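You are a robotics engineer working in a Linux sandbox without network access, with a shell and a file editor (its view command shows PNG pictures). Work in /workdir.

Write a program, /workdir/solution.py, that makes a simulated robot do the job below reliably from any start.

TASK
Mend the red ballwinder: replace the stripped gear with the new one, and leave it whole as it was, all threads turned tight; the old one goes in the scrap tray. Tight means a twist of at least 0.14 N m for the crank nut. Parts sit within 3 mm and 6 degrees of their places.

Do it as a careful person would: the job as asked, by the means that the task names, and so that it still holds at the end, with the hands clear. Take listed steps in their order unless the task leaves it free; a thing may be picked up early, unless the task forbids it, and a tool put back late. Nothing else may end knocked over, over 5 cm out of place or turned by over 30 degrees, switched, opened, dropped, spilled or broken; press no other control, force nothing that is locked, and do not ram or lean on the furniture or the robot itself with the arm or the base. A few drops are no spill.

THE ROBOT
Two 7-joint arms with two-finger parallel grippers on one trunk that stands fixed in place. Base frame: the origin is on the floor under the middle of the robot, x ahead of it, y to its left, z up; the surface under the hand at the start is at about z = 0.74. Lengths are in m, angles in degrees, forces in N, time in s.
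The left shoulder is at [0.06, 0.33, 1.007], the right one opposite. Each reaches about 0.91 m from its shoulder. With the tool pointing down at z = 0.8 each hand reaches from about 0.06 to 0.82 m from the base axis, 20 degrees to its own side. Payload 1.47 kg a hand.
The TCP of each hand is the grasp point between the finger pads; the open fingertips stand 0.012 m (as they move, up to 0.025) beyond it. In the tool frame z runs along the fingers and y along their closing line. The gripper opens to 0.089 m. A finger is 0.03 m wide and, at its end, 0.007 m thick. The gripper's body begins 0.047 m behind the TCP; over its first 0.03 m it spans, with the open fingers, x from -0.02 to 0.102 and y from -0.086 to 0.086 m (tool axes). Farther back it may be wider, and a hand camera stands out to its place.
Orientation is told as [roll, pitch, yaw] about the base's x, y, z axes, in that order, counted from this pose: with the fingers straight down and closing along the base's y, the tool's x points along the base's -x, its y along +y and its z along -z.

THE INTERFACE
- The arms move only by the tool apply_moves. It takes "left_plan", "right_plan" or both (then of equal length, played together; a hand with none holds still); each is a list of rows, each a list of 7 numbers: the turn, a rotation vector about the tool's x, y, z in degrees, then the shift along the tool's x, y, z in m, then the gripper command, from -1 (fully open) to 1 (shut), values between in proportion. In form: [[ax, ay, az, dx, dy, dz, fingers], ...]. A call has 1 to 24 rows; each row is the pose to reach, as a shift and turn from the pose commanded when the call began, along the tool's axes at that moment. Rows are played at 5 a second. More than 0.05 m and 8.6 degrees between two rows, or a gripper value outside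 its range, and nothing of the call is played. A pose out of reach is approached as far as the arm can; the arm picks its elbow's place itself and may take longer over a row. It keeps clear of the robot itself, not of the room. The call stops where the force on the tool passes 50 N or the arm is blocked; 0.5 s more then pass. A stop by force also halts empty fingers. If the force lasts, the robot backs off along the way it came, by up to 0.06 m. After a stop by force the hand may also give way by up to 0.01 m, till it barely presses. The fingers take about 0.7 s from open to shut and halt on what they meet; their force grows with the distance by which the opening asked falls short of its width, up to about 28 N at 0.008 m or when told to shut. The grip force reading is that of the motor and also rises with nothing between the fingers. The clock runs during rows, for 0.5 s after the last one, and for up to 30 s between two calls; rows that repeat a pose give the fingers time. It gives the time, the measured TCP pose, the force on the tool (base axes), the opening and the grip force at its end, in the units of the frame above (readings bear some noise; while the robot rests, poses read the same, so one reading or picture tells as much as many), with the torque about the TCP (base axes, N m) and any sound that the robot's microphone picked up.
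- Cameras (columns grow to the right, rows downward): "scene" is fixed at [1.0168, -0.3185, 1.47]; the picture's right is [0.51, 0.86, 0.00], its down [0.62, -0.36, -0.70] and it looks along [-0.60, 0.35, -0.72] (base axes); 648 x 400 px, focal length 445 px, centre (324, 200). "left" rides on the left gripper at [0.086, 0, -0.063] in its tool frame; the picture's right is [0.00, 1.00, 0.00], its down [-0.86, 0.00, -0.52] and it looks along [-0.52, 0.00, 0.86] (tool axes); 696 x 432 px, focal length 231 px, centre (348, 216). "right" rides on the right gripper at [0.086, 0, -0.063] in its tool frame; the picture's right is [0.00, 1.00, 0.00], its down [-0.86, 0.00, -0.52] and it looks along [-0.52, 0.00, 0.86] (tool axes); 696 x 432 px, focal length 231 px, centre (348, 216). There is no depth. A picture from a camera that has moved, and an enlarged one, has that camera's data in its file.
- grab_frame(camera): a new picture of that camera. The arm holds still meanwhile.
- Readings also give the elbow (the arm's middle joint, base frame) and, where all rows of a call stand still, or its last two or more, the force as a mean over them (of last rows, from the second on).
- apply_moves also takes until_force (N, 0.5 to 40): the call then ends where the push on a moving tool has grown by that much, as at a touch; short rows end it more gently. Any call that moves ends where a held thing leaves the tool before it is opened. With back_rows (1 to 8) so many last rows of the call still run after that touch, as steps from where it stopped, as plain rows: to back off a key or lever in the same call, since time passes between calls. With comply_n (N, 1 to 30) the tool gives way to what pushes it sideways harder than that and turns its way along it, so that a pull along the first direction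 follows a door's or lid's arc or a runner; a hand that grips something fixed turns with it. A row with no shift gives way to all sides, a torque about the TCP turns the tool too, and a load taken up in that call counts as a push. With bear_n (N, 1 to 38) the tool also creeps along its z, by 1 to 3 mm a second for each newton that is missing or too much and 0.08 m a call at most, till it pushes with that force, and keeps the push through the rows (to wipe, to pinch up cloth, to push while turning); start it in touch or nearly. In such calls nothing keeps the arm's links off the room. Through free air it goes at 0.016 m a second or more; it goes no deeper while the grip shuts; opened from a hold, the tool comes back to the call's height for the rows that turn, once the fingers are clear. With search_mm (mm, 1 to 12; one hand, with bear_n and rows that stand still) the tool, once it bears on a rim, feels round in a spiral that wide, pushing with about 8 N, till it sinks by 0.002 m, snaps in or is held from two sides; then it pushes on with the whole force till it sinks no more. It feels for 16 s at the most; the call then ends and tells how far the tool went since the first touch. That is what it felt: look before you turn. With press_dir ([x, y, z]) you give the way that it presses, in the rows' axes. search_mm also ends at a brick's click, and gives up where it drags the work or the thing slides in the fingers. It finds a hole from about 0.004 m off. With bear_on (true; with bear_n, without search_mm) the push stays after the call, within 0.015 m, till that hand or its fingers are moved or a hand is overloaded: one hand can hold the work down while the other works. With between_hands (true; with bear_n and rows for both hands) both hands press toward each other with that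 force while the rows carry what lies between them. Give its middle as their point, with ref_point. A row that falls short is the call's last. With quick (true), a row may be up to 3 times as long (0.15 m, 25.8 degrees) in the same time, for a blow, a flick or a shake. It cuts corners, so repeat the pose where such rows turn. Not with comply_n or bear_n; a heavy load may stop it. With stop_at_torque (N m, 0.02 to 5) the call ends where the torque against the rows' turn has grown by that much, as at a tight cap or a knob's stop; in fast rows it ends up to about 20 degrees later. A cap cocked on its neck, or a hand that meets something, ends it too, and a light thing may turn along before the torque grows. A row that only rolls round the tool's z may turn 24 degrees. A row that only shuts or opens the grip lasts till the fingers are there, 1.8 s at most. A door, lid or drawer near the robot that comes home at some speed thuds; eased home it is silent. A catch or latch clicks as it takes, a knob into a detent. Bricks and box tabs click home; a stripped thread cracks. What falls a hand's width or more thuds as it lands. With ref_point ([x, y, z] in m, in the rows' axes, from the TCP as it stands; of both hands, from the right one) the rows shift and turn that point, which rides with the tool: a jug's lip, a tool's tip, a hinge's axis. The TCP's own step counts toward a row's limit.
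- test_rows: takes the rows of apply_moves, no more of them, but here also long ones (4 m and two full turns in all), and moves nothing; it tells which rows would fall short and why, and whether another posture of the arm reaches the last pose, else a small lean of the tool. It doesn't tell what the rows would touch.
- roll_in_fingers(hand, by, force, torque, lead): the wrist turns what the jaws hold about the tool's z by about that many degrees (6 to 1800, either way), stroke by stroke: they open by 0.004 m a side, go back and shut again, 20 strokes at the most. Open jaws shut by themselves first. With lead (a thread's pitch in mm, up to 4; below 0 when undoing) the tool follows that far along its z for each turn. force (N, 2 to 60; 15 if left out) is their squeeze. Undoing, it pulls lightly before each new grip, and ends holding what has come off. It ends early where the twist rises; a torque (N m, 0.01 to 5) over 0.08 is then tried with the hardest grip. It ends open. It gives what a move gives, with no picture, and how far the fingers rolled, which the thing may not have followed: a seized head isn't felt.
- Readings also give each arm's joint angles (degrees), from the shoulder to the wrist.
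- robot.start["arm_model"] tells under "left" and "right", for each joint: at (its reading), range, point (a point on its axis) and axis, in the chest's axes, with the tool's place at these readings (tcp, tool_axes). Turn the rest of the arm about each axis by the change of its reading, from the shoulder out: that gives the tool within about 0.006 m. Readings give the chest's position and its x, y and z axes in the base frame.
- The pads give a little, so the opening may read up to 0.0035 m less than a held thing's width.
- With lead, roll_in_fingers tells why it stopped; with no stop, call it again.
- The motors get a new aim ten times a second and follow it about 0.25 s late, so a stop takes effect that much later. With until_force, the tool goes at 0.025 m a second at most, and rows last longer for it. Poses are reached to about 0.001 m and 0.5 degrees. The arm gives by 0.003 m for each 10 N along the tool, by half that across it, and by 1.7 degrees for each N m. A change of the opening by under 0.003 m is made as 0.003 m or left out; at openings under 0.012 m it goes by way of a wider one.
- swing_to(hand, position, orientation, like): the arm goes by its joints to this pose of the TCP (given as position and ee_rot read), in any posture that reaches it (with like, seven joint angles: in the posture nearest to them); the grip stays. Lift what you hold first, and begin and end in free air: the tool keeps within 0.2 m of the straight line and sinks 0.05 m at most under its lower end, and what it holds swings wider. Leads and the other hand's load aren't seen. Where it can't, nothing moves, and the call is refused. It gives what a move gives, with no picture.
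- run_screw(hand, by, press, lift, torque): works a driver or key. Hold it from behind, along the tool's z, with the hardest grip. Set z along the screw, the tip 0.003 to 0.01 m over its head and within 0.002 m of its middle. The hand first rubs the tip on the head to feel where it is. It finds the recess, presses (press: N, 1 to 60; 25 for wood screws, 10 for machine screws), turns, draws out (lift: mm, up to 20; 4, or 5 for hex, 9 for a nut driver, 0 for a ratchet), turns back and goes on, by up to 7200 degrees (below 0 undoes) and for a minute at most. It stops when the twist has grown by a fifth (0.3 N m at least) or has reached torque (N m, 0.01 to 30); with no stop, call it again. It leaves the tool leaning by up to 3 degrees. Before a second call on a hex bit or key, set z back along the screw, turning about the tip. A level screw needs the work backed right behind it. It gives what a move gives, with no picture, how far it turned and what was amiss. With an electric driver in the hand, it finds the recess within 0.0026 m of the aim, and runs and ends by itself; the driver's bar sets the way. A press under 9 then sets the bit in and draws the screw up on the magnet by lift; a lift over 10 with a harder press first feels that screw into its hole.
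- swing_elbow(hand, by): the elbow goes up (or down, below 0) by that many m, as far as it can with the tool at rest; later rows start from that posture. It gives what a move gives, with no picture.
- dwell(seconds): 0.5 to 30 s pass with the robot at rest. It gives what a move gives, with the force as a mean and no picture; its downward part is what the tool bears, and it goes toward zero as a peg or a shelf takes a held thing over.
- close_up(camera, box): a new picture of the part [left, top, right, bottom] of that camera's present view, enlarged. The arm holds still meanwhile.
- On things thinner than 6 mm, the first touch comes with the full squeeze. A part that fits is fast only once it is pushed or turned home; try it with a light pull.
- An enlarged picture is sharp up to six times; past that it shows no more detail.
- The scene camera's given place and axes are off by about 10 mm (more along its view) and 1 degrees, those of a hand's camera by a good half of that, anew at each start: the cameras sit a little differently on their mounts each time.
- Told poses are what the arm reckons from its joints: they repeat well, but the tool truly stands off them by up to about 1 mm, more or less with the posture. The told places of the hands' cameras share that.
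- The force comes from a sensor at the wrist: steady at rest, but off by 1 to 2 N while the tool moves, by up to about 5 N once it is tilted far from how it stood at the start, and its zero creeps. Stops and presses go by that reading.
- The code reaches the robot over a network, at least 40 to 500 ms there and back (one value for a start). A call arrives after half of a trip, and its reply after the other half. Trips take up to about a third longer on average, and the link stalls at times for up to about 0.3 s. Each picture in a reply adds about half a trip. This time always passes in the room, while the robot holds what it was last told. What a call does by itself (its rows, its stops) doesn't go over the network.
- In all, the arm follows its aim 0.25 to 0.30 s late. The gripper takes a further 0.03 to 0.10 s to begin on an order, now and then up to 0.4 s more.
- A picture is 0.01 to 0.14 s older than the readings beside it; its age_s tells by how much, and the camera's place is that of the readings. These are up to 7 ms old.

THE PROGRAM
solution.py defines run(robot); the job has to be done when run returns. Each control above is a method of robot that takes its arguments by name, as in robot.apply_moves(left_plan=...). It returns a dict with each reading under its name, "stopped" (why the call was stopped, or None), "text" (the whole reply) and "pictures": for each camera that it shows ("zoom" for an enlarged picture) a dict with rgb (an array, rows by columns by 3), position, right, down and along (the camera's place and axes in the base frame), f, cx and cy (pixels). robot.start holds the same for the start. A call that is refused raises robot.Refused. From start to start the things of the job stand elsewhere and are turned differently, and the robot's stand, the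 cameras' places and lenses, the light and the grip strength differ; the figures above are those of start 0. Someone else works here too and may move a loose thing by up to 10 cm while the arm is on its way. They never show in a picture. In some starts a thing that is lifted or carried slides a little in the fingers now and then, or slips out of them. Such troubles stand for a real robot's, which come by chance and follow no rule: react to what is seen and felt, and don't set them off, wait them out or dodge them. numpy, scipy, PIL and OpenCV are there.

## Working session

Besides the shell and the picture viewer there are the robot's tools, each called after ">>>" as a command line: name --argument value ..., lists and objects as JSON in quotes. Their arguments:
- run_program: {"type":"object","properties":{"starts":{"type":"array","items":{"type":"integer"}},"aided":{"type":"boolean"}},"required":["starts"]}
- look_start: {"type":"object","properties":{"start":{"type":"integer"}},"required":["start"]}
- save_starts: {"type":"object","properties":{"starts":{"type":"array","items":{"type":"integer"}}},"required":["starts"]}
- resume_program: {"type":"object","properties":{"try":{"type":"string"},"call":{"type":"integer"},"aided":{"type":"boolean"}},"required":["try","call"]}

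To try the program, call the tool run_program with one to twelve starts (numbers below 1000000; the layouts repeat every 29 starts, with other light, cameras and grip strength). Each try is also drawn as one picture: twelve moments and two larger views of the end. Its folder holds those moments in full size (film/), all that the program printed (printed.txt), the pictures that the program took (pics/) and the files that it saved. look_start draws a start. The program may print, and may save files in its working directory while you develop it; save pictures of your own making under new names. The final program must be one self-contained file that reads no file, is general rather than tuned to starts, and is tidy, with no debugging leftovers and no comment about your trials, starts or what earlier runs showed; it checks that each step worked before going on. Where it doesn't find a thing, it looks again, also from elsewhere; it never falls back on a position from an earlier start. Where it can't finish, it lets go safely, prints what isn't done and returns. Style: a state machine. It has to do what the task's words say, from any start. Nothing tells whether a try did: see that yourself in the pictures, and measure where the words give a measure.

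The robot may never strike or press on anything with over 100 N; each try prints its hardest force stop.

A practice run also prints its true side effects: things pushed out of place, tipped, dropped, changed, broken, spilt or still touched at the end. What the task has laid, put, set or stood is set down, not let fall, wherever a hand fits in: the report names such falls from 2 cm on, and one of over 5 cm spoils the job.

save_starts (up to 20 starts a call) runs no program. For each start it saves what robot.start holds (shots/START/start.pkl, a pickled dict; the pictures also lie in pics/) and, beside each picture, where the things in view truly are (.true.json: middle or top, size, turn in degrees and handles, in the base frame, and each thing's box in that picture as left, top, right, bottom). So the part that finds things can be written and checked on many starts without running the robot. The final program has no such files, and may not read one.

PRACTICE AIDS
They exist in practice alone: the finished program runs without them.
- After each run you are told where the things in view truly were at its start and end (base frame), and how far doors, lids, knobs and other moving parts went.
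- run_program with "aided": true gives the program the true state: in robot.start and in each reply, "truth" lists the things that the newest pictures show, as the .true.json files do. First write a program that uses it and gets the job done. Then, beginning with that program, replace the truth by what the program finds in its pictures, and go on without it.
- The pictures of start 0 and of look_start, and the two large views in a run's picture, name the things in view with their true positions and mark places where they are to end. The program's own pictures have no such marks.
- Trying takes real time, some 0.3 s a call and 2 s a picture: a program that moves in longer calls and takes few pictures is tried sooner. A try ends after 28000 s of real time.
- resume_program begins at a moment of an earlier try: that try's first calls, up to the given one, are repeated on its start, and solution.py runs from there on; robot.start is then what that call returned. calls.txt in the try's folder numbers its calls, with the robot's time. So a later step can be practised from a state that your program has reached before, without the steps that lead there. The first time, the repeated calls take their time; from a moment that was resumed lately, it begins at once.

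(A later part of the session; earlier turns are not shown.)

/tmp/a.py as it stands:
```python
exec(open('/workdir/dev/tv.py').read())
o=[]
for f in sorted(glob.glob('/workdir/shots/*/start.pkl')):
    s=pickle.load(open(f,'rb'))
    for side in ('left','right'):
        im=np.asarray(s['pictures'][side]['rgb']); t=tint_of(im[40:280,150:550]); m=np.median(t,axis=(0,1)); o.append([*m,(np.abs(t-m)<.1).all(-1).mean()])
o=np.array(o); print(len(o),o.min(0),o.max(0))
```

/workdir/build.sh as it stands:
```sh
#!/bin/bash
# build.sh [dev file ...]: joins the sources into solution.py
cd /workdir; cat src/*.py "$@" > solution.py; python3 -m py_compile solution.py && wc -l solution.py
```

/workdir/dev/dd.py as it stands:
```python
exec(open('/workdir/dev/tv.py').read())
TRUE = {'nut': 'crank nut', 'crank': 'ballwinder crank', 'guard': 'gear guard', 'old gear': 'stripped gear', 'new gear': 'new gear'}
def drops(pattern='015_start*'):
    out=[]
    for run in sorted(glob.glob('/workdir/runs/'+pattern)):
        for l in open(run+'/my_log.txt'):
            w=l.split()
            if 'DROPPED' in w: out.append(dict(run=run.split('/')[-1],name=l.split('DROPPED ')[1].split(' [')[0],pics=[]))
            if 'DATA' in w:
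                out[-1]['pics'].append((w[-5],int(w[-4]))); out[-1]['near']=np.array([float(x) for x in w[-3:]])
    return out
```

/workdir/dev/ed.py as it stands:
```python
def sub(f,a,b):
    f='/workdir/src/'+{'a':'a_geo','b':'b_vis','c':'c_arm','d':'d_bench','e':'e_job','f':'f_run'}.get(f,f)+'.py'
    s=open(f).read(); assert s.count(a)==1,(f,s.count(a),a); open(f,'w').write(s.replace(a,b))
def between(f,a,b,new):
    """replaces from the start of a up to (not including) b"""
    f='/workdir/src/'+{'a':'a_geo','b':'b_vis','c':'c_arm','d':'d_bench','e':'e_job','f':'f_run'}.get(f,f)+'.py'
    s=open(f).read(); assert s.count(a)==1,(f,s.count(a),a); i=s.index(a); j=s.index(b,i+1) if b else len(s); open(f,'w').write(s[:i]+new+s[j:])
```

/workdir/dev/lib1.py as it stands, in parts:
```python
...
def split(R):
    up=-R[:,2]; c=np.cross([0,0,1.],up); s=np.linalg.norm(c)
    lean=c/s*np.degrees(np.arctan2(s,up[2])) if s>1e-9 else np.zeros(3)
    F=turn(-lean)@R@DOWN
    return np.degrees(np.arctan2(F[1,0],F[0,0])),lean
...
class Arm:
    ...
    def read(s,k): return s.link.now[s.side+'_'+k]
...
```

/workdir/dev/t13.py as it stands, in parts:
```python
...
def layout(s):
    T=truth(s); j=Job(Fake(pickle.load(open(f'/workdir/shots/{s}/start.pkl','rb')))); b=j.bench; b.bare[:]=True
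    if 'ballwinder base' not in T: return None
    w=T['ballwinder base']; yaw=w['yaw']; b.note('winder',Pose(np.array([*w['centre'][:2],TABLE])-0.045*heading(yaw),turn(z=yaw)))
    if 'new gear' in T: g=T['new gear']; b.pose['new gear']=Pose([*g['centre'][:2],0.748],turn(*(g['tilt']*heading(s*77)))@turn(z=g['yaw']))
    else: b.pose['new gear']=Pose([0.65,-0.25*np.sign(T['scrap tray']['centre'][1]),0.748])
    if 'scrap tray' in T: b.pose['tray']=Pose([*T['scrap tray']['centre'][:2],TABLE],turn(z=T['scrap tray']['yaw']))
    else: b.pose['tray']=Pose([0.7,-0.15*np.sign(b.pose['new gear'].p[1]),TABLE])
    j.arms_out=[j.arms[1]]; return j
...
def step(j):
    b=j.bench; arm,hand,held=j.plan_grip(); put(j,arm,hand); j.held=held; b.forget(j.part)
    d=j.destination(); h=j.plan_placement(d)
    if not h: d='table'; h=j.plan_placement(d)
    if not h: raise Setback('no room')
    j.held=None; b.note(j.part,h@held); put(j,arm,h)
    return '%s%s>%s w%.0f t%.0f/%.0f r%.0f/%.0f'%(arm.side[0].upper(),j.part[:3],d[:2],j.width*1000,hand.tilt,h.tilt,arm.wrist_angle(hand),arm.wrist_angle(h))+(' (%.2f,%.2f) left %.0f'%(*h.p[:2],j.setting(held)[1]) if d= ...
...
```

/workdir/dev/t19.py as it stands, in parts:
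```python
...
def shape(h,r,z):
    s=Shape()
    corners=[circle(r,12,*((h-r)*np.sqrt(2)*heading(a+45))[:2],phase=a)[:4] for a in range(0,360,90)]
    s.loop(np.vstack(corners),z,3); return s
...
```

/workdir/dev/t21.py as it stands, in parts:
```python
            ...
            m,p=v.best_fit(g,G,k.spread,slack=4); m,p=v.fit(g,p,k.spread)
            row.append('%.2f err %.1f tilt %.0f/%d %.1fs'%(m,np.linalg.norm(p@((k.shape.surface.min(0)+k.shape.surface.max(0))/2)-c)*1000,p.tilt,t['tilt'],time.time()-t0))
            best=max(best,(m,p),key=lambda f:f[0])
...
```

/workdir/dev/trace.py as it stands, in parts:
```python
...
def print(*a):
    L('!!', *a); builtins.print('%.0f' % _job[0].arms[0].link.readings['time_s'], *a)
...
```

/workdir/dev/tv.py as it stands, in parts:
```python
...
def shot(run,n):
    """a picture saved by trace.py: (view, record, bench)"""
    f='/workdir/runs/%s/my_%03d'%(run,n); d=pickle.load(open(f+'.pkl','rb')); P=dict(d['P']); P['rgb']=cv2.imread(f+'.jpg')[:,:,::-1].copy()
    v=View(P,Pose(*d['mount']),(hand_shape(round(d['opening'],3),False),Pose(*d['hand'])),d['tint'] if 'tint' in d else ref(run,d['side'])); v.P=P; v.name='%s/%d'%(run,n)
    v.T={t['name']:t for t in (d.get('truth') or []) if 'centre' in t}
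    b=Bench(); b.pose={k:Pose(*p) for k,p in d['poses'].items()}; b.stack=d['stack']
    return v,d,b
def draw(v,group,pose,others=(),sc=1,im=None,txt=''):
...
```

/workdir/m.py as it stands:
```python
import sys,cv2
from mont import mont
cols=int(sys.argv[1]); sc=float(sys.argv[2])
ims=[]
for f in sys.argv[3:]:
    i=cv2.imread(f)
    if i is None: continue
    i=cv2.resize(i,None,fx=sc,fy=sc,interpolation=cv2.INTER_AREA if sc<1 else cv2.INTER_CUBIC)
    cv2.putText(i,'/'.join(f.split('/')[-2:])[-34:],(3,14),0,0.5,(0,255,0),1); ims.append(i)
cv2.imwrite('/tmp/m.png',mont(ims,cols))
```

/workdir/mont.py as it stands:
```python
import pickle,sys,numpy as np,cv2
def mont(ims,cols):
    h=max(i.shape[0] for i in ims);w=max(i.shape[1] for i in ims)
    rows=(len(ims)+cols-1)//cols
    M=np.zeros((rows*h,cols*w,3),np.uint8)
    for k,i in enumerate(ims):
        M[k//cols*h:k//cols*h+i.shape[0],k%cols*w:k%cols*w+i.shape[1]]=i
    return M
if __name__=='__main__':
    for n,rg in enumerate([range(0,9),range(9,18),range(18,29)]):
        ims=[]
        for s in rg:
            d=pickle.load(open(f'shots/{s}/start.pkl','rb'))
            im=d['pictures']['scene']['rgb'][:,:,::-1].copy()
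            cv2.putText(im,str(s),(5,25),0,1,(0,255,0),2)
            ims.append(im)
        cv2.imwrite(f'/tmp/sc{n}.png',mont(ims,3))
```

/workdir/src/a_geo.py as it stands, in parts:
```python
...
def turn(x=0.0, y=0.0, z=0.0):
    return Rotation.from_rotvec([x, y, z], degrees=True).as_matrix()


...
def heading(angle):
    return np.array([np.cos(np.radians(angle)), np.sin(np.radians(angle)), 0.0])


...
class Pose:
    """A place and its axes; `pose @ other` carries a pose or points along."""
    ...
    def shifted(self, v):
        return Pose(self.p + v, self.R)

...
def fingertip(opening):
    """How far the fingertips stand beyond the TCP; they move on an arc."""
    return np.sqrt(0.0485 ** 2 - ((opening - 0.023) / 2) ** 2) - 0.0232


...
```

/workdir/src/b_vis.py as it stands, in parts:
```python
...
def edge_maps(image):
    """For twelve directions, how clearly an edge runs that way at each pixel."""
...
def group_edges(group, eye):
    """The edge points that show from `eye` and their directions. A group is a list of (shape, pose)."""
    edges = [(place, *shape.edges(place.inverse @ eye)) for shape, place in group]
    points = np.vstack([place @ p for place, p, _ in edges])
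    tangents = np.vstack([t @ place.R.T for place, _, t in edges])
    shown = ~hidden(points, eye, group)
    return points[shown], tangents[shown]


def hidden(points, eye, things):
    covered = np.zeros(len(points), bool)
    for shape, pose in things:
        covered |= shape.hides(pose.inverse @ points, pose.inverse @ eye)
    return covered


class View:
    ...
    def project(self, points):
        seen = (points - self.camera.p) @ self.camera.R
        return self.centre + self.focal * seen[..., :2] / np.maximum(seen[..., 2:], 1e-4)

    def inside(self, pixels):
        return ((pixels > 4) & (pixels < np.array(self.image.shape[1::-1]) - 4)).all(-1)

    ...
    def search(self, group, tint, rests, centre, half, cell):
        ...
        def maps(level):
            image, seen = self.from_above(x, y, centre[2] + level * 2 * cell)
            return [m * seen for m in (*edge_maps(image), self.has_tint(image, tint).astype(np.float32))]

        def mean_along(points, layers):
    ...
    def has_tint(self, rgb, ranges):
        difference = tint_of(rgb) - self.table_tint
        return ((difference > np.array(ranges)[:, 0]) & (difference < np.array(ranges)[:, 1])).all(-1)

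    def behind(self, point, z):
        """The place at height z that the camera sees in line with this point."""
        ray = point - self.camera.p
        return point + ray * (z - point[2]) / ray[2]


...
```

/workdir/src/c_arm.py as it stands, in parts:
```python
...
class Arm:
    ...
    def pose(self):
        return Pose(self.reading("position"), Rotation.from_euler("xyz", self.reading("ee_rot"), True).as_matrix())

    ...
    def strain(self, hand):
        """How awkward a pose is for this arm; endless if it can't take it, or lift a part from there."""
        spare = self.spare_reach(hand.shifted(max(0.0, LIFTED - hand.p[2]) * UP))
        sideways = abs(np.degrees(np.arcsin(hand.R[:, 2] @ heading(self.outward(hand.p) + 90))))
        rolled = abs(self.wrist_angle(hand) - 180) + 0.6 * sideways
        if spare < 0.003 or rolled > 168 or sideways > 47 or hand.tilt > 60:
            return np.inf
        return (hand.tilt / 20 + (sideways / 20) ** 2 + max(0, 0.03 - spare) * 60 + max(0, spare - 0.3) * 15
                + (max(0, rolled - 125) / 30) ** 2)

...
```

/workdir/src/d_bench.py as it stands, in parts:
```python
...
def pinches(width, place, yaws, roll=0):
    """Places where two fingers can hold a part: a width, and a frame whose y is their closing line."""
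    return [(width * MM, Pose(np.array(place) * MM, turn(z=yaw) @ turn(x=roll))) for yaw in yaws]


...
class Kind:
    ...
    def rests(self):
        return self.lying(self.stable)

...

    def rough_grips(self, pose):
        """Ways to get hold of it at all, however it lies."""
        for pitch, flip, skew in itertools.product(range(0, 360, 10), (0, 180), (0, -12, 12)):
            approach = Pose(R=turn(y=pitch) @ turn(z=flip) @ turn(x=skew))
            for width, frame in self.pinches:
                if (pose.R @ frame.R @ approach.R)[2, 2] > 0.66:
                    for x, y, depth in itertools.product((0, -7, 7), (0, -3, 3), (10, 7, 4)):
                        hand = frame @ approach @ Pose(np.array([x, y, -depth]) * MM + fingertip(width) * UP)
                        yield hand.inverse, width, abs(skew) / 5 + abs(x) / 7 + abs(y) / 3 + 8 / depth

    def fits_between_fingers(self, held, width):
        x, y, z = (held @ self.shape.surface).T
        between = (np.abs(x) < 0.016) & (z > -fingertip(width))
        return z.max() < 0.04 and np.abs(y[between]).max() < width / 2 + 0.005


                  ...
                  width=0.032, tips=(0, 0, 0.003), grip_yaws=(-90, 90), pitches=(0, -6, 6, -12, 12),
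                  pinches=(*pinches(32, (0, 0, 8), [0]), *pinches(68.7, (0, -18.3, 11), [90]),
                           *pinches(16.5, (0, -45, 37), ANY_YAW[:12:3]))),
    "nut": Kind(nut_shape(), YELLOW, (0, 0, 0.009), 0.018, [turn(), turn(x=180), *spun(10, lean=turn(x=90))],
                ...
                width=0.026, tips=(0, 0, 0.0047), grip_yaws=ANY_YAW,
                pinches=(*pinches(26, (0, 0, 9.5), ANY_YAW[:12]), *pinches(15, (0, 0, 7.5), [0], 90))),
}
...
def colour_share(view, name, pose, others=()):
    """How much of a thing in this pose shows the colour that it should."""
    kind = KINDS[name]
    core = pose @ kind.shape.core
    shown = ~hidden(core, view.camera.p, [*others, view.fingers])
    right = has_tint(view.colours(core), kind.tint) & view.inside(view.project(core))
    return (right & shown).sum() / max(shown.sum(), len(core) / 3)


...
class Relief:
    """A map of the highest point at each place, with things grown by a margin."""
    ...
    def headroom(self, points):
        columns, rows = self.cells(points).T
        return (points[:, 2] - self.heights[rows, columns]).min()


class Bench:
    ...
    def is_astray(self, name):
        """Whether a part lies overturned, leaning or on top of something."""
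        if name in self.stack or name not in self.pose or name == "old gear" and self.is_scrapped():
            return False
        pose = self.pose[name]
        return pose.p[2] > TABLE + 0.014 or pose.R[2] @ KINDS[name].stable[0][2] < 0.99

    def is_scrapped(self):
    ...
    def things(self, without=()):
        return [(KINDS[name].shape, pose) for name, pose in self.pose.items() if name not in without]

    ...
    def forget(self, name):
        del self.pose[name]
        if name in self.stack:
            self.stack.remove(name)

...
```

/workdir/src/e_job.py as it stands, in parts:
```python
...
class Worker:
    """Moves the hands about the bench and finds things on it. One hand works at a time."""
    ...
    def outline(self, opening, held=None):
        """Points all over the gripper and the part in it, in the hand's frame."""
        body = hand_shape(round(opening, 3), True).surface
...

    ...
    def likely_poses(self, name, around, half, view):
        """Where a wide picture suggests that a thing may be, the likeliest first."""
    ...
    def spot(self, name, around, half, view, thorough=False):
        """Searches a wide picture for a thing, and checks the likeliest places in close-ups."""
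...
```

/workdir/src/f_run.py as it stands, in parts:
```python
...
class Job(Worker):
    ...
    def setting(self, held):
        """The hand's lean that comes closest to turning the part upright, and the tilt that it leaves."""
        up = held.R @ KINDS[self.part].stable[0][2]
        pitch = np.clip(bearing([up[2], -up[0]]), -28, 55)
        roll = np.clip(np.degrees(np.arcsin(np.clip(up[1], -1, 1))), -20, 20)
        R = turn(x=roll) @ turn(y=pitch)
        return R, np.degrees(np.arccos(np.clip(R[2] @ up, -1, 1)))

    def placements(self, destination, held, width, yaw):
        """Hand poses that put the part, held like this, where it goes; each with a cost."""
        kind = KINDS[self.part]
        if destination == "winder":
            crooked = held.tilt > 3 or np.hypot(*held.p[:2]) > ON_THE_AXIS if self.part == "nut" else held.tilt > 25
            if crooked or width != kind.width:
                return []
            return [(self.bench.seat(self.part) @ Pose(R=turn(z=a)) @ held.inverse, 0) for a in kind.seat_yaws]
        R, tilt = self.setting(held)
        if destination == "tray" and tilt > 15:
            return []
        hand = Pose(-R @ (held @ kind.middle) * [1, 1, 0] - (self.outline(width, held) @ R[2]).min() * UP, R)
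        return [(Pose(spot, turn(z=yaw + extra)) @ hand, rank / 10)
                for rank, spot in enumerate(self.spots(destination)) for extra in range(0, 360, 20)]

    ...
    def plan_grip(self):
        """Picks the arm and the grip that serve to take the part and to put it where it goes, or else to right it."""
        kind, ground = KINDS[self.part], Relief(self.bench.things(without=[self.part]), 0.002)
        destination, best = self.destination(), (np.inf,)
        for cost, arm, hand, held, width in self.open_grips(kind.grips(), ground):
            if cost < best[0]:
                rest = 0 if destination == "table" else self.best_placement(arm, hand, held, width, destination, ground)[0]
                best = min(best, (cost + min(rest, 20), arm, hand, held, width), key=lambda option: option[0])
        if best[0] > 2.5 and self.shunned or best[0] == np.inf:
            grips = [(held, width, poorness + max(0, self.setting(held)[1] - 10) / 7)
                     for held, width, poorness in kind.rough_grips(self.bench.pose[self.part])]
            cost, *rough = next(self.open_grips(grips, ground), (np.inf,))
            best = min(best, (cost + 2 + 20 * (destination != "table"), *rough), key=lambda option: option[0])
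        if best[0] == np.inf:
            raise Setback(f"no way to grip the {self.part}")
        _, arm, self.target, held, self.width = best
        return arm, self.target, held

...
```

```bash
cd /workdir && python3 - <<'E'
exec(open('dev/ed.py').read())
sub('d',"""        pose = self.pose[name]
        return pose.p[2] > TABLE + 0.014 or pose.R[2] @ KINDS[name].stable[0][2] < 0.99
""","""        kind, pose = KINDS[name], self.pose[name]
        return (pose @ kind.shape.surface)[:, 2].min() > TABLE + 0.014 or pose.R[2] @ kind.stable[0][2] < 0.9
""")
E
cat > dev/t22.py <<'E'
__name__='x'
exec(open('/workdir/dev/t13.py').read())
rng=np.random.default_rng(int(sys.argv[1]))
for it in range(int(sys.argv[2])):
    s=int(rng.integers(29)); j=layout(s); b=j.bench; nm=['nut','crank','nut','crank','guard','new gear'][it%6]; k=KINDS[nm]
    for n in PARTS[:PARTS.index(nm)+1]: b.forget(n)
    rest=k.rests[rng.integers(len(k.rests))] if not(nm=='nut' and it%4==0) else k.rests[1]
    for _ in range(999):
        w=[rng.uniform(-.1,.08),rng.choice([-1,1])*rng.uniform(.05,.1 if it%5 else .2),0]
        p=rest.shifted(b.pose['winder']@w)
        if Relief(b.things(),0).headroom(p@k.shape.surface)>-1e-4: break
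    b.pose[nm]=p; j.part=nm; t=time.time()
    try: o=step(j)
    except Setback as e: o=str(e)
    print(s,nm,'at',(np.array(w[:2])*1000).round(),'x %.2f'%p.p[0],'tilt %.0f'%p.tilt,'->',o,'%.1fs'%(time.time()-t),flush=True)
E
python3 dev/t22.py 0 36
```

```text
24 nut at [ -97. -187.] x 0.82 tilt 180 -> no way to grip the nut 4.3s
23 crank at [31. 93.] x 0.54 tilt 92 -> no way to grip the crank 1.2s
5 nut at [-46.  71.] x 0.59 tilt 0 -> Rnut>ta w26 t0/0 r201/191 0.2s
11 crank at [-78. -82.] x 0.73 tilt 14 -> Rcra>ta w16 t14/14 r154/138 2.3s
19 guard at [-97. -99.] x 0.54 tilt 0 -> Lgua>ta w54 t0/0 r136/131 0.2s
25 new gear at [-73. 196.] x 0.52 tilt 123 -> Rnew>ta w52 t25/55 r237/187 (0.39,-0.03) left 45 5.7s
10 nut at [ 48. -62.] x 0.74 tilt 90 -> Rnut>ta w15 t16/20 r109/94 (0.55,-0.00) left 58 2.8s
13 crank at [-3. 97.] x 0.57 tilt 92 -> Lcra>ta w16 t12/56 r226/209 (0.55,0.01) left 44 1.2s
12 nut at [-93.  81.] x 0.62 tilt 180 -> Rnut>ta w26 t10/55 r307/173 (0.52,-0.01) left 115 4.4s
21 crank at [ 36. -96.] x 0.74 tilt 92 -> Rcra>ta w16 t18/57 r154/155 (0.56,-0.03) left 49 1.2s
14 guard at [ -38. -195.] x 0.81 tilt 0 -> no way to grip the guard 1.0s
12 new gear at [-48. -79.] x 0.75 tilt 123 -> Lnew>ta w52 t26/55 r248/183 (0.53,-0.01) left 65 5.5s
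24 nut at [46. 78.] x 0.58 tilt 180 -> Rnut>ta w26 t10/55 r311/170 (0.52,-0.05) left 115 4.4s
13 crank at [ -1. -92.] x 0.77 tilt 147 -> Rcra>ta w16 t17/55 r292/190 (0.52,0.02) left 89 2.1s
17 nut at [-27. -95.] x 0.57 tilt 90 -> no room 3.1s
27 crank at [ 48. 174.] x 0.53 tilt 14 -> Lcra>ta w32 t14/14 r166/172 0.2s
12 guard at [-67. -91.] x 0.77 tilt 0 -> Rgua>ta w54 t20/20 r201/185 (0.52,0.00) left 0 1.3s
25 new gear at [73. 96.] x 0.48 tilt 123 -> Lnew>ta w52 t33/55 r60/166 (0.39,-0.09) left 35 5.9s
27 nut at [ 21. -86.] x 0.63 tilt 90 -> Rnut>ta w26 t0/28 r143/186 (0.44,0.03) left 62 2.8s
23 crank at [-29.  78.] x 0.52 tilt 14 -> Rcra>ta w16 t4/4 r278/279 2.6s
26 nut at [  4. 129.] x 0.53 tilt 180 -> Rnut>ta w26 t10/55 r297/179 (0.50,-0.07) left 115 4.6s
5 crank at [-84.  99.] x 0.59 tilt 92 -> Lcra>ta w16 t12/56 r45/200 (0.53,0.01) left 22 1.2s
1 guard at [-99.  99.] x 0.59 tilt 0 -> Rgua>ta w54 t0/0 r171/165 0.2s
22 new gear at [21. 79.] x 0.53 tilt 123 -> Lnew>ta w52 t34/55 r314/192 (0.45,-0.05) left 35 5.6s
5 nut at [-10.  87.] x 0.57 tilt 180 -> Rnut>ta w26 t10/55 r299/173 (0.52,-0.01) left 115 4.3s
9 crank at [-30. 159.] x 0.47 tilt 14 -> Lcra>ta w32 t14/14 r209/205 0.2s
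1 nut at [-29. -94.] x 0.77 tilt 90 -> Lnut>ta w26 t18/55 r187/182 (0.55,0.05) left 45 2.5s
6 crank at [ 64. -96.] x 0.77 tilt 147 -> Lcra>ta w16 t23/56 r276/176 (0.57,0.01) left 103 2.0s
22 guard at [-71.  84.] x 0.46 tilt 0 -> Rgua>ta w54 t0/0 r242/235 1.3s
10 new gear at [ 28. -75.] x 0.74 tilt 123 -> Rnew>ta w52 t27/55 r40/177 (0.52,0.03) left 45 5.3s
13 nut at [-83. 137.] x 0.52 tilt 90 -> Rnut>ta w26 t10/55 r287/170 (0.53,0.01) left 25 2.6s
7 crank at [45. 99.] x 0.51 tilt 14 -> Rcra>ta w32 t14/14 r331/309 0.2s
14 nut at [-67. -90.] x 0.70 tilt 180 -> Rnut>ta w26 t10/55 r52/172 (0.48,0.03) left 115 4.2s
27 crank at [-41.  89.] x 0.52 tilt 92 -> Lcra>ta w16 t9/56 r58/171 (0.41,-0.02) left 34 1.2s
28 guard at [-75. -91.] x 0.49 tilt 0 -> Rgua>ta w54 t0/0 r176/178 1.2s
20 new gear at [ 52. 114.] x 0.41 tilt 0 -> Rnew>wi w24 t0/0 r280/304 0.2s
```

```bash
cd /workdir && python3 - <<'E'
exec(open('dev/ed.py').read())
sub('d',"*pinches(26, (0, 0, 9.5), ANY_YAW[:12])","*pinches(26, (0, 0, 7.5), ANY_YAW[:12])")
between('d',"    def rough_grips","    def fits_between",'''    def rough_grips(self, pose):
        """Ways to get hold of it at all, however it lies."""
        for pitch, flip, skew in itertools.product(range(0, 360, 6), (0, 180), (0, -10, 10)):
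            approach = Pose(R=turn(y=pitch) @ turn(z=flip) @ turn(x=skew))
            for width, frame in self.pinches:
                if (pose.R @ frame.R @ approach.R)[2, 2] < 0.66:
                    continue
                for x, y, depth in itertools.product((0, -8, 8), (0, -3, 3), (9, 6, 3.5)):
                    z = fingertip(width) - depth * MM - width / 2 * abs(heading(skew)[1])
                    hand = frame @ approach @ Pose((x * MM, y * MM, z))
                    yield hand.inverse, width, abs(skew) / 4 + abs(x) / 8 + abs(y) / 3 + 8 / depth

''')
sub('f',"max(0, self.setting(held)[1] - 10) / 7","max(0, self.setting(held)[1] - 15) / 4")
sub('f',"""        hand = Pose(-R @ (held @ kind.middle) * [1, 1, 0] - (self.outline(width, held) @ R[2]).min() * UP, R)
""","""        lowest = min((self.outline(opening, held) @ R[2]).min() for opening in (width, width + SIDE_ROOM))
        hand = Pose(-R @ (held @ kind.middle) * [1, 1, 0] - lowest * UP, R)
""")
E
python3 dev/t22.py 0 24
```

```text
24 nut at [ -97. -187.] x 0.82 tilt 180 -> Rnut>ta w26 t30/55 r331/170 (0.52,-0.05) left 95 7.0s
23 crank at [31. 93.] x 0.54 tilt 92 -> no way to grip the crank 2.0s
5 nut at [-46.  71.] x 0.59 tilt 0 -> Rnut>ta w26 t0/0 r201/191 0.1s
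11 crank at [-78. -82.] x 0.73 tilt 14 -> Rcra>ta w16 t13/13 r155/139 3.7s
19 guard at [-97. -99.] x 0.54 tilt 0 -> Lgua>ta w54 t0/0 r136/131 0.2s
25 new gear at [-73. 196.] x 0.52 tilt 123 -> Lnew>ta w52 t38/55 r306/193 (0.38,-0.09) left 35 9.4s
10 nut at [ 48. -62.] x 0.74 tilt 90 -> Rnut>ta w15 t12/20 r108/95 (0.55,-0.00) left 60 4.9s
13 crank at [-3. 97.] x 0.57 tilt 92 -> Lcra>ta w16 t10/56 r225/209 (0.54,0.01) left 40 2.1s
12 nut at [-93.  81.] x 0.62 tilt 180 -> Rnut>ta w26 t36/55 r315/197 (0.52,-0.02) left 89 7.4s
21 crank at [ 36. -96.] x 0.74 tilt 92 -> Rcra>ta w16 t13/56 r161/160 (0.55,-0.03) left 46 1.9s
14 guard at [ -38. -195.] x 0.81 tilt 0 -> no way to grip the guard 1.7s
12 new gear at [-48. -79.] x 0.75 tilt 123 -> Lnew>ta w52 t28/55 r245/181 (0.53,-0.01) left 59 8.7s
24 nut at [46. 78.] x 0.58 tilt 180 -> Rnut>ta w26 t36/55 r320/195 (0.52,-0.06) left 89 7.3s
13 crank at [ -1. -92.] x 0.77 tilt 147 -> Rcra>ta w16 t21/55 r290/191 (0.51,0.01) left 85 3.2s
17 nut at [-27. -95.] x 0.57 tilt 90 -> Lnut>ta w26 t15/55 r80/170 (0.50,0.03) left 35 4.1s
27 crank at [ 48. 174.] x 0.53 tilt 14 -> Lcra>ta w32 t14/14 r166/172 0.2s
12 guard at [-67. -91.] x 0.77 tilt 0 -> Rgua>ta w54 t24/24 r201/185 (0.52,-0.00) left 0 1.9s
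25 new gear at [73. 96.] x 0.48 tilt 123 -> Rnew>ta w52 t39/55 r324/176 (0.39,-0.03) left 29 8.5s
27 nut at [ 21. -86.] x 0.63 tilt 90 -> Rnut>ta w26 t12/28 r141/186 (0.45,0.03) left 50 3.8s
23 crank at [-29.  78.] x 0.52 tilt 14 -> Rcra>ta w16 t2/2 r279/280 3.5s
26 nut at [  4. 129.] x 0.53 tilt 180 -> Rnut>ta w26 t36/55 r204/196 (0.50,-0.08) left 89 6.8s
5 crank at [-84.  99.] x 0.59 tilt 92 -> Lcra>ta w16 t8/56 r45/202 (0.53,0.01) left 26 1.8s
1 guard at [-99.  99.] x 0.59 tilt 0 -> Rgua>ta w54 t0/0 r171/165 0.2s
22 new gear at [21. 79.] x 0.53 tilt 123 -> Lnew>ta w52 t34/55 r314/192 (0.45,-0.05) left 35 8.4s
```

```bash
cd /workdir && python3 - <<'E'
exec(open('dev/ed.py').read())
sub('c',"""        if spare < 0.003 or rolled > 168 or sideways > 47 or hand.tilt > 60:
""","""        camera_is_low = hand.R[2, 0] > 0.52
        if spare < 0.003 or rolled > 168 or sideways > 47 or hand.tilt > 60 or camera_is_low:
""")
E
sed 's/^    print(s,nm/    if "no way" in o or (nm=="crank" and p.tilt>80 and it==7):\n        import collections; C=collections.Counter(); ground=Relief(b.things([nm]),.002); print(fmt(b.pose["winder"]),fmt(b.pose["winder"].inverse@p),[(n,(b.pose["winder"].inverse@q).p.round(3)) for n,q in b.pose.items()])\n        for held,w,c in k.rough_grips(p):\n            hand=p@held.inverse; body=j.outline(w+SIDE_ROOM)\n            C[(w,"strain" if min(a.strain(hand) for a in j.arms)==np.inf else "self" if not k.fits_between_fingers(held,w) else "table" if (hand@j.outline(w))[:,2].min()<TABLE else "ground" if ground.headroom(hand@body)<=0 else "ok")]+=1\n        print(sorted(C.items()))\n    if 0: print(s,nm/' dev/t22.py > /tmp/a.py; python3 /tmp/a.py 0 8
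```

```text
[543.4 89.7 740.0] yaw 8.0 lean (0.0 0.0) [15.7 111.2 16.9] yaw 1.3 lean (12.3 91.1) [('winder', array([0., 0., 0.])), ('old gear', array([0.   , 0.   , 0.023])), ('guard', array([0.   , 0.   , 0.036])), ('new gear', array([0.23 , 0.182, 0.008])), ('tray', array([ 0.122, -0.259,  0.   ])), ('crank', array([0.016, 0.111, 0.017]))]
[((0.0165, 'ground'), 149), ((0.0165, 'self'), 1691), ((0.0165, 'strain'), 1562), ((0.0165, 'table'), 1404), ((0.032, 'self'), 1865), ((0.032, 'strain'), 673)]
[667.5 37.0 740.0] yaw 60.0 lean (0.0 0.0) [-26.8 94.4 16.9] yaw 134.7 lean (54.5 74.1) [('winder', array([0., 0., 0.])), ('old gear', array([0.   , 0.   , 0.023])), ('guard', array([0.   , 0.   , 0.036])), ('new gear', array([0.181, 0.212, 0.008])), ('tray', array([-0.177, -0.163,  0.   ])), ('crank', array([-0.134,  0.089,  0.011]))]
[((0.0165, 'ground'), 64), ((0.0165, 'ok'), 85), ((0.0165, 'self'), 1932), ((0.0165, 'strain'), 1401), ((0.0165, 'table'), 1324), ((0.032, 'self'), 1964), ((0.032, 'strain'), 574)]
```

```bash
cd /workdir && python3 - <<'E'
exec(open('dev/ed.py').read())
sub('d',"*pinches(32, (0, 0, 8), [0]), *pinches(68.7, (0, -18.3, 11), [90])","*pinches(32, (0, 0, 8), [90]), *pinches(68.7, (0, -18.3, 11), [0])")
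E
python3 dev/t22.py 0 48 | grep -v "tilt 0 \|gear"
```

```text
24 nut at [ -97. -187.] x 0.82 tilt 180 -> Rnut>ta w26 t30/55 r331/170 (0.52,-0.05) left 95 6.5s
23 crank at [31. 93.] x 0.54 tilt 92 -> no way to grip the crank 2.0s
11 crank at [-78. -82.] x 0.73 tilt 14 -> Rcra>ta w16 t13/13 r155/139 3.4s
10 nut at [ 48. -62.] x 0.74 tilt 90 -> Rnut>ta w15 t12/20 r108/95 (0.55,-0.00) left 60 4.1s
13 crank at [-3. 97.] x 0.57 tilt 92 -> Lcra>ta w69 t12/56 r224/212 (0.52,-0.01) left 28 1.8s
12 nut at [-93.  81.] x 0.62 tilt 180 -> Rnut>ta w26 t30/55 r317/197 (0.52,-0.02) left 95 6.8s
21 crank at [ 36. -96.] x 0.74 tilt 92 -> Rcra>ta w69 t13/56 r158/154 (0.52,-0.01) left 46 1.7s
24 nut at [46. 78.] x 0.58 tilt 180 -> Rnut>ta w26 t30/55 r322/195 (0.52,-0.06) left 95 6.7s
13 crank at [ -1. -92.] x 0.77 tilt 147 -> Rcra>ta w16 t21/55 r290/191 (0.51,0.01) left 85 3.0s
17 nut at [-27. -95.] x 0.57 tilt 90 -> Lnut>ta w26 t15/55 r80/170 (0.50,0.03) left 35 3.9s
27 crank at [ 48. 174.] x 0.53 tilt 14 -> Lcra>ta w32 t14/14 r166/172 0.2s
27 nut at [ 21. -86.] x 0.63 tilt 90 -> Rnut>ta w26 t12/28 r141/186 (0.45,0.03) left 50 4.0s
23 crank at [-29.  78.] x 0.52 tilt 14 -> Rcra>ta w16 t2/2 r279/280 3.6s
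26 nut at [  4. 129.] x 0.53 tilt 180 -> Rnut>ta w26 t30/55 r205/196 (0.50,-0.08) left 95 7.4s
5 crank at [-84.  99.] x 0.59 tilt 92 -> Rcra>ta w69 t27/56 r337/185 (0.50,-0.01) left 11 1.8s
5 nut at [-10.  87.] x 0.57 tilt 180 -> Rnut>ta w26 t30/55 r307/197 (0.52,-0.02) left 95 6.8s
9 crank at [-30. 159.] x 0.47 tilt 14 -> Lcra>ta w32 t14/14 r209/205 0.2s
1 nut at [-29. -94.] x 0.77 tilt 90 -> Lnut>ta w26 t12/55 r191/180 (0.55,0.05) left 47 3.5s
6 crank at [ 64. -96.] x 0.77 tilt 147 -> Lcra>ta w16 t25/56 r273/174 (0.57,0.02) left 97 3.0s
13 nut at [-83. 137.] x 0.52 tilt 90 -> Rnut>ta w26 t18/55 r283/170 (0.53,0.01) left 17 3.7s
7 crank at [45. 99.] x 0.51 tilt 14 -> Rcra>ta w32 t14/14 r331/309 0.2s
14 nut at [-67. -90.] x 0.70 tilt 180 -> Lnut>ta w26 t30/55 r68/189 (0.48,0.03) left 95 6.6s
27 crank at [-41.  89.] x 0.52 tilt 92 -> Lcra>ta w69 t17/56 r63/166 (0.42,0.01) left 22 1.8s
8 nut at [75. 75.] x 0.58 tilt 180 -> Lnut>ta w26 t30/55 r78/160 (0.52,-0.02) left 95 6.8s
14 crank at [ 64. -93.] x 0.74 tilt 92 -> Rcra>ta w69 t33/31 r140/217 (0.47,0.04) left 31 1.8s
13 nut at [-47.  88.] x 0.56 tilt 90 -> Lnut>ta w26 t18/55 r153/168 (0.53,0.03) left 17 3.7s
17 crank at [68. 84.] x 0.70 tilt 92 -> Rcra>ta w16 t28/57 r254/170 (0.54,0.02) left 59 1.8s
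23 nut at [-69. -70.] x 0.48 tilt 90 -> Rnut>ta w26 t15/55 r136/185 (0.41,0.04) left 35 3.8s
21 crank at [-66.  78.] x 0.58 tilt 92 -> Rcra>ta w69 t27/56 r327/187 (0.52,-0.01) left 11 1.7s
25 nut at [25. 66.] x 0.52 tilt 180 -> Lnut>ta w26 t12/55 r111/197 (0.41,-0.09) left 113 6.7s
16 crank at [ 21. -99.] x 0.64 tilt 14 -> Lcra>ta w32 t14/14 r196/198 0.2s
```

```bash
cd /workdir && python3 - <<'E'
exec(open('dev/ed.py').read())
sub('d',"""*pinches(16.5, (0, -45, 37), ANY_YAW[:12:3]))),""","""*pinches(16.5, (0, -45, 37), ANY_YAW[:12:3]), *pinches(16, (0, 0, 8), [0], 90))),""")
sub('f',"""        R = turn(x=roll) @ turn(y=pitch)
""","""        R = turn(x=roll) @ turn(y=pitch) if abs(up[1]) < 0.85 else turn()
""")
E
cat > dev/t23.py <<'E'
exec(open('/workdir/dev/dd.py').read())
class FA:
    calibrated=True
    def view(s,point,r):
        s.n+=1
        for v in s.views:
            if v.inside(v.project(point+np.array([[r,0,0],[-r,0,0],[0,r,0],[0,-r,0]])*.55)).all(): return v
        return s.views[-1]
D=drops(); known={}
for d in D[int(sys.argv[1])::2]:
    nm=d['name']; k=KINDS[nm]; P=d['pics']
    for i,(kind,n) in enumerate(P):
        if kind!='wide': continue
        v,r,b=shot(d['run'],n); t=v.T.get(TRUE[nm])
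        w=Worker.__new__(Worker); w.bench=b; w.held=None; w.arm=FA(); w.arm.n=0
        w.arm.views=[shot(d['run'],m)[0] for kk,m in P[i+1:i+3] if kk!='wide'][::-1]+[v]
        t0=time.time(); c=np.array(t['centre']) if t else np.zeros(3)
        L=w.likely_poses(nm,d['near'],.22,v); t1=time.time()
        rank=[int(np.linalg.norm(v.behind(p@k.middle,c[2])-c)*1000) for p in L]
        ok=w.spot(nm,d['near'],.22,v,True)
        e='err %.1f tilt %.0f/%s'%(np.linalg.norm(b.pose[nm]@((k.shape.surface.min(0)+k.shape.surface.max(0))/2)-c)*1000,b.pose[nm].tilt,t and t['tilt'])+' stack'*(nm in b.stack) if ok else 'NOT FOUND %s'%(t and (t['centre'],t['tilt']),)
        print(v.name[9:],nm,rank,e,'%.0f+%.0fs'%(t1-t0,time.time()-t1),flush=True)
E
(python3 dev/t23.py 0 > /tmp/o0 2>&1 & python3 dev/t23.py 1 > /tmp/o1 2>&1; wait); sort /tmp/o0 /tmp/o1
```

```text
    L=w.likely_poses(nm,d['near'],.22,v); t1=time.time()
    L=w.likely_poses(nm,d['near'],.22,v); t1=time.time()
  File "/workdir/dev/t23.py", line 18, in <module>
  File "/workdir/dev/t23.py", line 18, in <module>
  File "src", line 1201, in likely_poses
  File "src", line 1201, in likely_poses
  File "src", line 834, in colour_share
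  File "src", line 834, in colour_share
NameError: name 'has_tint' is not defined
NameError: name 'has_tint' is not defined
Traceback (most recent call last):
Traceback (most recent call last):
```

```bash
cd /workdir && sed -i 's/right = has_tint(/right = view.has_tint(/' src/d_bench.py && ./build.sh && python3 -m pyflakes solution.py 2>&1 | head; export OMP_NUM_THREADS=1 OPENBLAS_NUM_THREADS=1; (python3 dev/t23.py 0 > /tmp/o0 2>&1 & python3 dev/t23.py 1 > /tmp/o1 2>&1; wait); sort /tmp/o0 /tmp/o1
```

```text
1710 solution.py
python3.13: No module named pyflakes
11/47 nut [0, 19, 3, 38] err 0.4 tilt 0/0 stack 3+3s
11/50 nut [2, 24, 58, 25] err 2.4 tilt 12/0 stack 3+3s
11/56 crank [407, 393, 374, 379] err 409.2 tilt 90/90 2+2s
11/59 crank [130, 124, 148, 8] err 0.7 tilt 90/90 2+7s
11/65 guard [1, 3, 35, 105] err 0.9 tilt 0/0 0+0s
11/68 guard [1, 3, 1, 1] err 0.8 tilt 0/0 0+0s
11/73 new gear [0, 130, 13, 160] err 0.7 tilt 0/0 2+2s
11/76 new gear [0, 3, 177, 160] err 0.3 tilt 0/0 2+2s
13/47 nut [0, 95, 96, 94] err 0.9 tilt 1/0 3+3s
13/50 nut [0, 120, 121, 111] err 1.0 tilt 1/0 3+3s
13/56 crank [6, 197, 198, 6] err 0.4 tilt 147/147 2+2s
13/59 crank [7, 244, 227, 245] err 0.6 tilt 147/147 2+2s
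13/65 guard [1, 41, 39, 137] err 0.7 tilt 0/180 0+0s
13/68 guard [0, 4, 0, 37] err 1.2 tilt 0/180 0+0s
13/73 new gear [1, 3, 64, 112] err 0.9 tilt 0/0 2+2s
13/76 new gear [0, 81, 75, 4] err 0.7 tilt 0/0 2+2s
14/53 new gear [1, 2, 146, 87] err 0.9 tilt 0/0 2+4s
14/56 new gear [0, 280, 262, 5] err 0.7 tilt 0/0 2+4s
15/47 nut [0, 48, 35, 2] err 0.6 tilt 0/0 stack 3+3s
15/50 nut [0, 32, 24, 56] err 2.7 tilt 2/0 stack 3+4s
15/55 crank [159, 155, 63, 90] err 237.6 tilt 91/6 2+2s
15/58 crank [1, 175, 84, 94] err 59.8 tilt 90/6 2+60s
15/64 new gear [1, 3, 178, 167] err 0.2 tilt 0/0 2+2s
15/67 new gear [0, 6, 305, 7] err 0.8 tilt 0/0 2+2s
17/50 nut [1, 180, 145, 145] err 0.8 tilt 179/180 3+4s
17/53 nut [0, 163, 162, 119] err 3.3 tilt 179/180 3+4s
17/59 crank [6, 150, 193, 184] err 3.5 tilt 147/147 2+2s
17/62 crank [6, 229, 182, 203] err 0.9 tilt 147/147 2+2s
17/67 guard [1, 17, 6, 40] err 1.4 tilt 0/0 stack 0+0s
17/70 guard [0, 13, 44, 36] err 0.9 tilt 0/0 stack 0+0s
17/76 new gear [0, 260, 304, 10] err 0.9 tilt 0/0 2+2s
17/79 new gear [1, 3, 310, 230] err 1.1 tilt 0/0 2+2s
18/47 nut [343, 976, 902, 963] err 862.3 tilt 7/None 3+3s
18/49 nut [602, 450, 565, 222] err 1003.8 tilt 89/None 3+3s
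18/54 crank [1576, 837, 1496, 1409] err 921.2 tilt 13/None 2+33s
18/56 crank [588, 584, 1037, 431] err 791.9 tilt 91/None 2+3s
18/63 new gear [486, 501, 1000, 322] err 1006.6 tilt 0/None 2+2s
18/65 new gear [895, 883, 568, 630] err 1006.4 tilt 0/None 2+2s
2/47 nut [146, 122, 130, 1] err 116.4 tilt 86/90 3+4s
2/50 nut [92, 113, 92, 91] err 118.9 tilt 64/90 3+15s
2/56 crank [9, 284, 266, 272] err 0.4 tilt 91/92 2+3s
2/59 crank [6, 289, 306, 286] err 0.7 tilt 91/92 2+62s
2/65 guard [3, 3, 3, 9] err 0.6 tilt 45/44 0+7s
2/68 guard [5, 6, 6, 7] err 1.0 tilt 44/44 0+6s
4/47 nut [1, 52, 32, 54] err 1.2 tilt 1/0 stack 3+3s
4/50 nut [1, 33, 25, 34] err 3.5 tilt 0/0 stack 3+3s
4/55 crank [7, 138, 6, 133] err 1.0 tilt 20/20 stack 2+2s
4/58 crank [2, 121, 144, 7] err 0.7 tilt 20/20 stack 2+3s
4/63 new gear [1, 4, 15, 9] err 1.5 tilt 0/0 1+1s
4/66 new gear [1, 8, 210, 228] err 1.4 tilt 0/0 1+1s
5/47 nut [2, 90, 67, 92] err 1.4 tilt 179/180 3+4s
5/50 nut [70, 1, 105, 69] err 4.9 tilt 177/180 3+5s
5/56 crank [158, 209, 370, 173] err 145.3 tilt 107/92 2+63s
5/59 crank [194, 19, 174, 174] err 1.3 tilt 92/92 2+5s
5/64 guard [1, 7, 37, 12] err 0.8 tilt 0/0 stack 0+0s
5/67 guard [0, 7, 7, 1] err 1.1 tilt 7/0 stack 0+0s
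5/72 new gear [234, 18, 264, 22] err 0.6 tilt 0/0 2+4s
5/75 new gear [0, 12, 7, 206] err 0.4 tilt 0/0 2+2s
6/47 nut [2, 3, 44, 72] err 1.8 tilt 1/0 3+3s
6/50 nut [2, 0, 76, 75] err 3.2 tilt 14/0 3+3s
6/55 crank [6, 186, 185, 215] err 1.0 tilt 91/92 2+2s
6/58 crank [8, 252, 271, 258] err 1.3 tilt 92/92 2+2s
6/64 guard [1, 5, 35, 41] err 0.5 tilt 11/11 0+0s
6/67 guard [1, 3, 0, 4] err 1.1 tilt 11/11 0+0s
7/44 nut [1, 98, 84, 88] err 0.8 tilt 90/90 3+3s
7/47 nut [1, 65, 71, 63] err 1.5 tilt 88/90 3+3s
7/53 crank [246, 101, 75, 256] err 288.2 tilt 90/88 2+3s
7/56 crank [256, 255, 10, 8] err 275.8 tilt 93/88 2+3s
7/63 new gear [0, 185, 189, 183] err 0.4 tilt 0/0 2+2s
7/66 new gear [0, 197, 3, 203] err 0.2 tilt 0/0 2+3s
9/47 nut [1, 4, 36, 24] err 1.3 tilt 0/0 stack 3+3s
9/50 nut [1, 25, 24, 61] err 3.1 tilt 1/0 stack 3+3s
9/55 crank [146, 132, 136, 111] err 162.7 tilt 74/5 2+64s
9/58 crank [1, 148, 68, 173] err 241.7 tilt 47/5 2+66s
9/64 new gear [1, 159, 5, 128] err 1.4 tilt 0/0 2+2s
9/67 new gear [1, 4, 110, 110] err 1.3 tilt 0/0 2+2s
```

```bash
cd /workdir && python3 - <<'E'
exec(open('dev/ed.py').read())
sub('b',"""    shown = ~hidden(points, eye, group)
    return points[shown], tangents[shown]
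""","""    shown = np.flatnonzero(~hidden(points, eye, group))
    rays = points[shown] - eye
    cells = np.rint(rays / np.linalg.norm(rays, axis=1)[:, None] * np.linalg.norm(eye) / (1.6 * MM))
    apart = np.sort(shown[np.unique(cells @ [1, 1e4, 1e8], return_index=True)[1]])
    return points[apart], tangents[apart]
""")
sub('b','''    """The edge points that show from `eye` and their directions. A group is a list of (shape, pose)."""''','''    """The edge points that show apart from `eye`, and their directions. A group is a list of (shape, pose)."""''')
sub('b',"""            return [m * seen for m in (*edge_maps(image), self.has_tint(image, tint).astype(np.float32))]
""","""            tinted = self.has_tint(image, tint).astype(np.float32)
            patches = np.maximum(tinted - cv2.blur(tinted, (int(2.5 * extent / cell),) * 2), 0)
            return [m * seen for m in (*edge_maps(image), patches)]
""")
s=open('dev/t23.py').read()
s=s.replace("        print(v.name[9:]","""        if ok and float(e.split()[1])>8 and t:
            vv=w.arm.view(b.pose[nm]@k.middle,k.radius+.02); cv2.imwrite('/tmp/bad_%s.png'%v.name[9:].replace('/','_'),draw(vv,[(k.shape,Pose())],b.pose[nm],txt='%.2f'%vv.fit([(k.shape,Pose())],b.pose[nm],LOOSE)[0]))
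        if t and (not ok or float(e.split()[1])>3 or rank[0]>20): print(v.name[9:]""").replace("        t0=time.time(); c=","        if not t or (len(sys.argv)>2 and nm not in sys.argv[2:]): continue\n        t0=time.time(); c=")
open('dev/t23.py','w').write(s)
E
rm -f /tmp/bad_*; export OMP_NUM_THREADS=1 OPENBLAS_NUM_THREADS=1; (python3 dev/t23.py 0 nut crank > /tmp/o0 2>&1 & python3 dev/t23.py 1 nut crank > /tmp/o1 2>&1; wait); sort /tmp/o0 /tmp/o1; python3 m.py 3 .75 /tmp/bad_*
```

```text
11/56 crank [393, 393, 136, 153] err 392.9 tilt 120/90 2+73s
15/55 crank [160, 120, 63, 1] err 210.6 tilt 133/6 2+67s
17/53 nut [0, 3, 191, 162] err 3.4 tilt 179/180 3+5s
17/59 crank [6, 150, 192, 193] err 3.8 tilt 147/147 2+2s
2/47 nut [128, 1, 130, 155] err 0.6 tilt 90/90 4+6s
2/50 nut [92, 113, 2, 109] err 1.0 tilt 89/90 4+19s
5/47 nut [67, 90, 105, 106] err 100.4 tilt 92/180 4+18s
5/56 crank [339, 336, 165, 172] err 345.4 tilt 91/92 2+65s
5/59 crank [179, 185, 25, 172] err 1.3 tilt 92/92 2+6s
6/50 nut [2, 1, 47, 2] err 3.3 tilt 15/0 3+3s
6/58 crank [256, 7, 262, 301] err 1.2 tilt 92/92 2+5s
7/56 crank [10, 22, 253, 7] NOT FOUND ([0.526, -0.04, 0.771], 88) 2+79s
9/55 crank [133, 5, 114, 153] err 169.6 tilt 74/5 2+79s
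9/58 crank [148, 1, 182, 65] err 1.1 tilt 5/5 stack 3+85s
```

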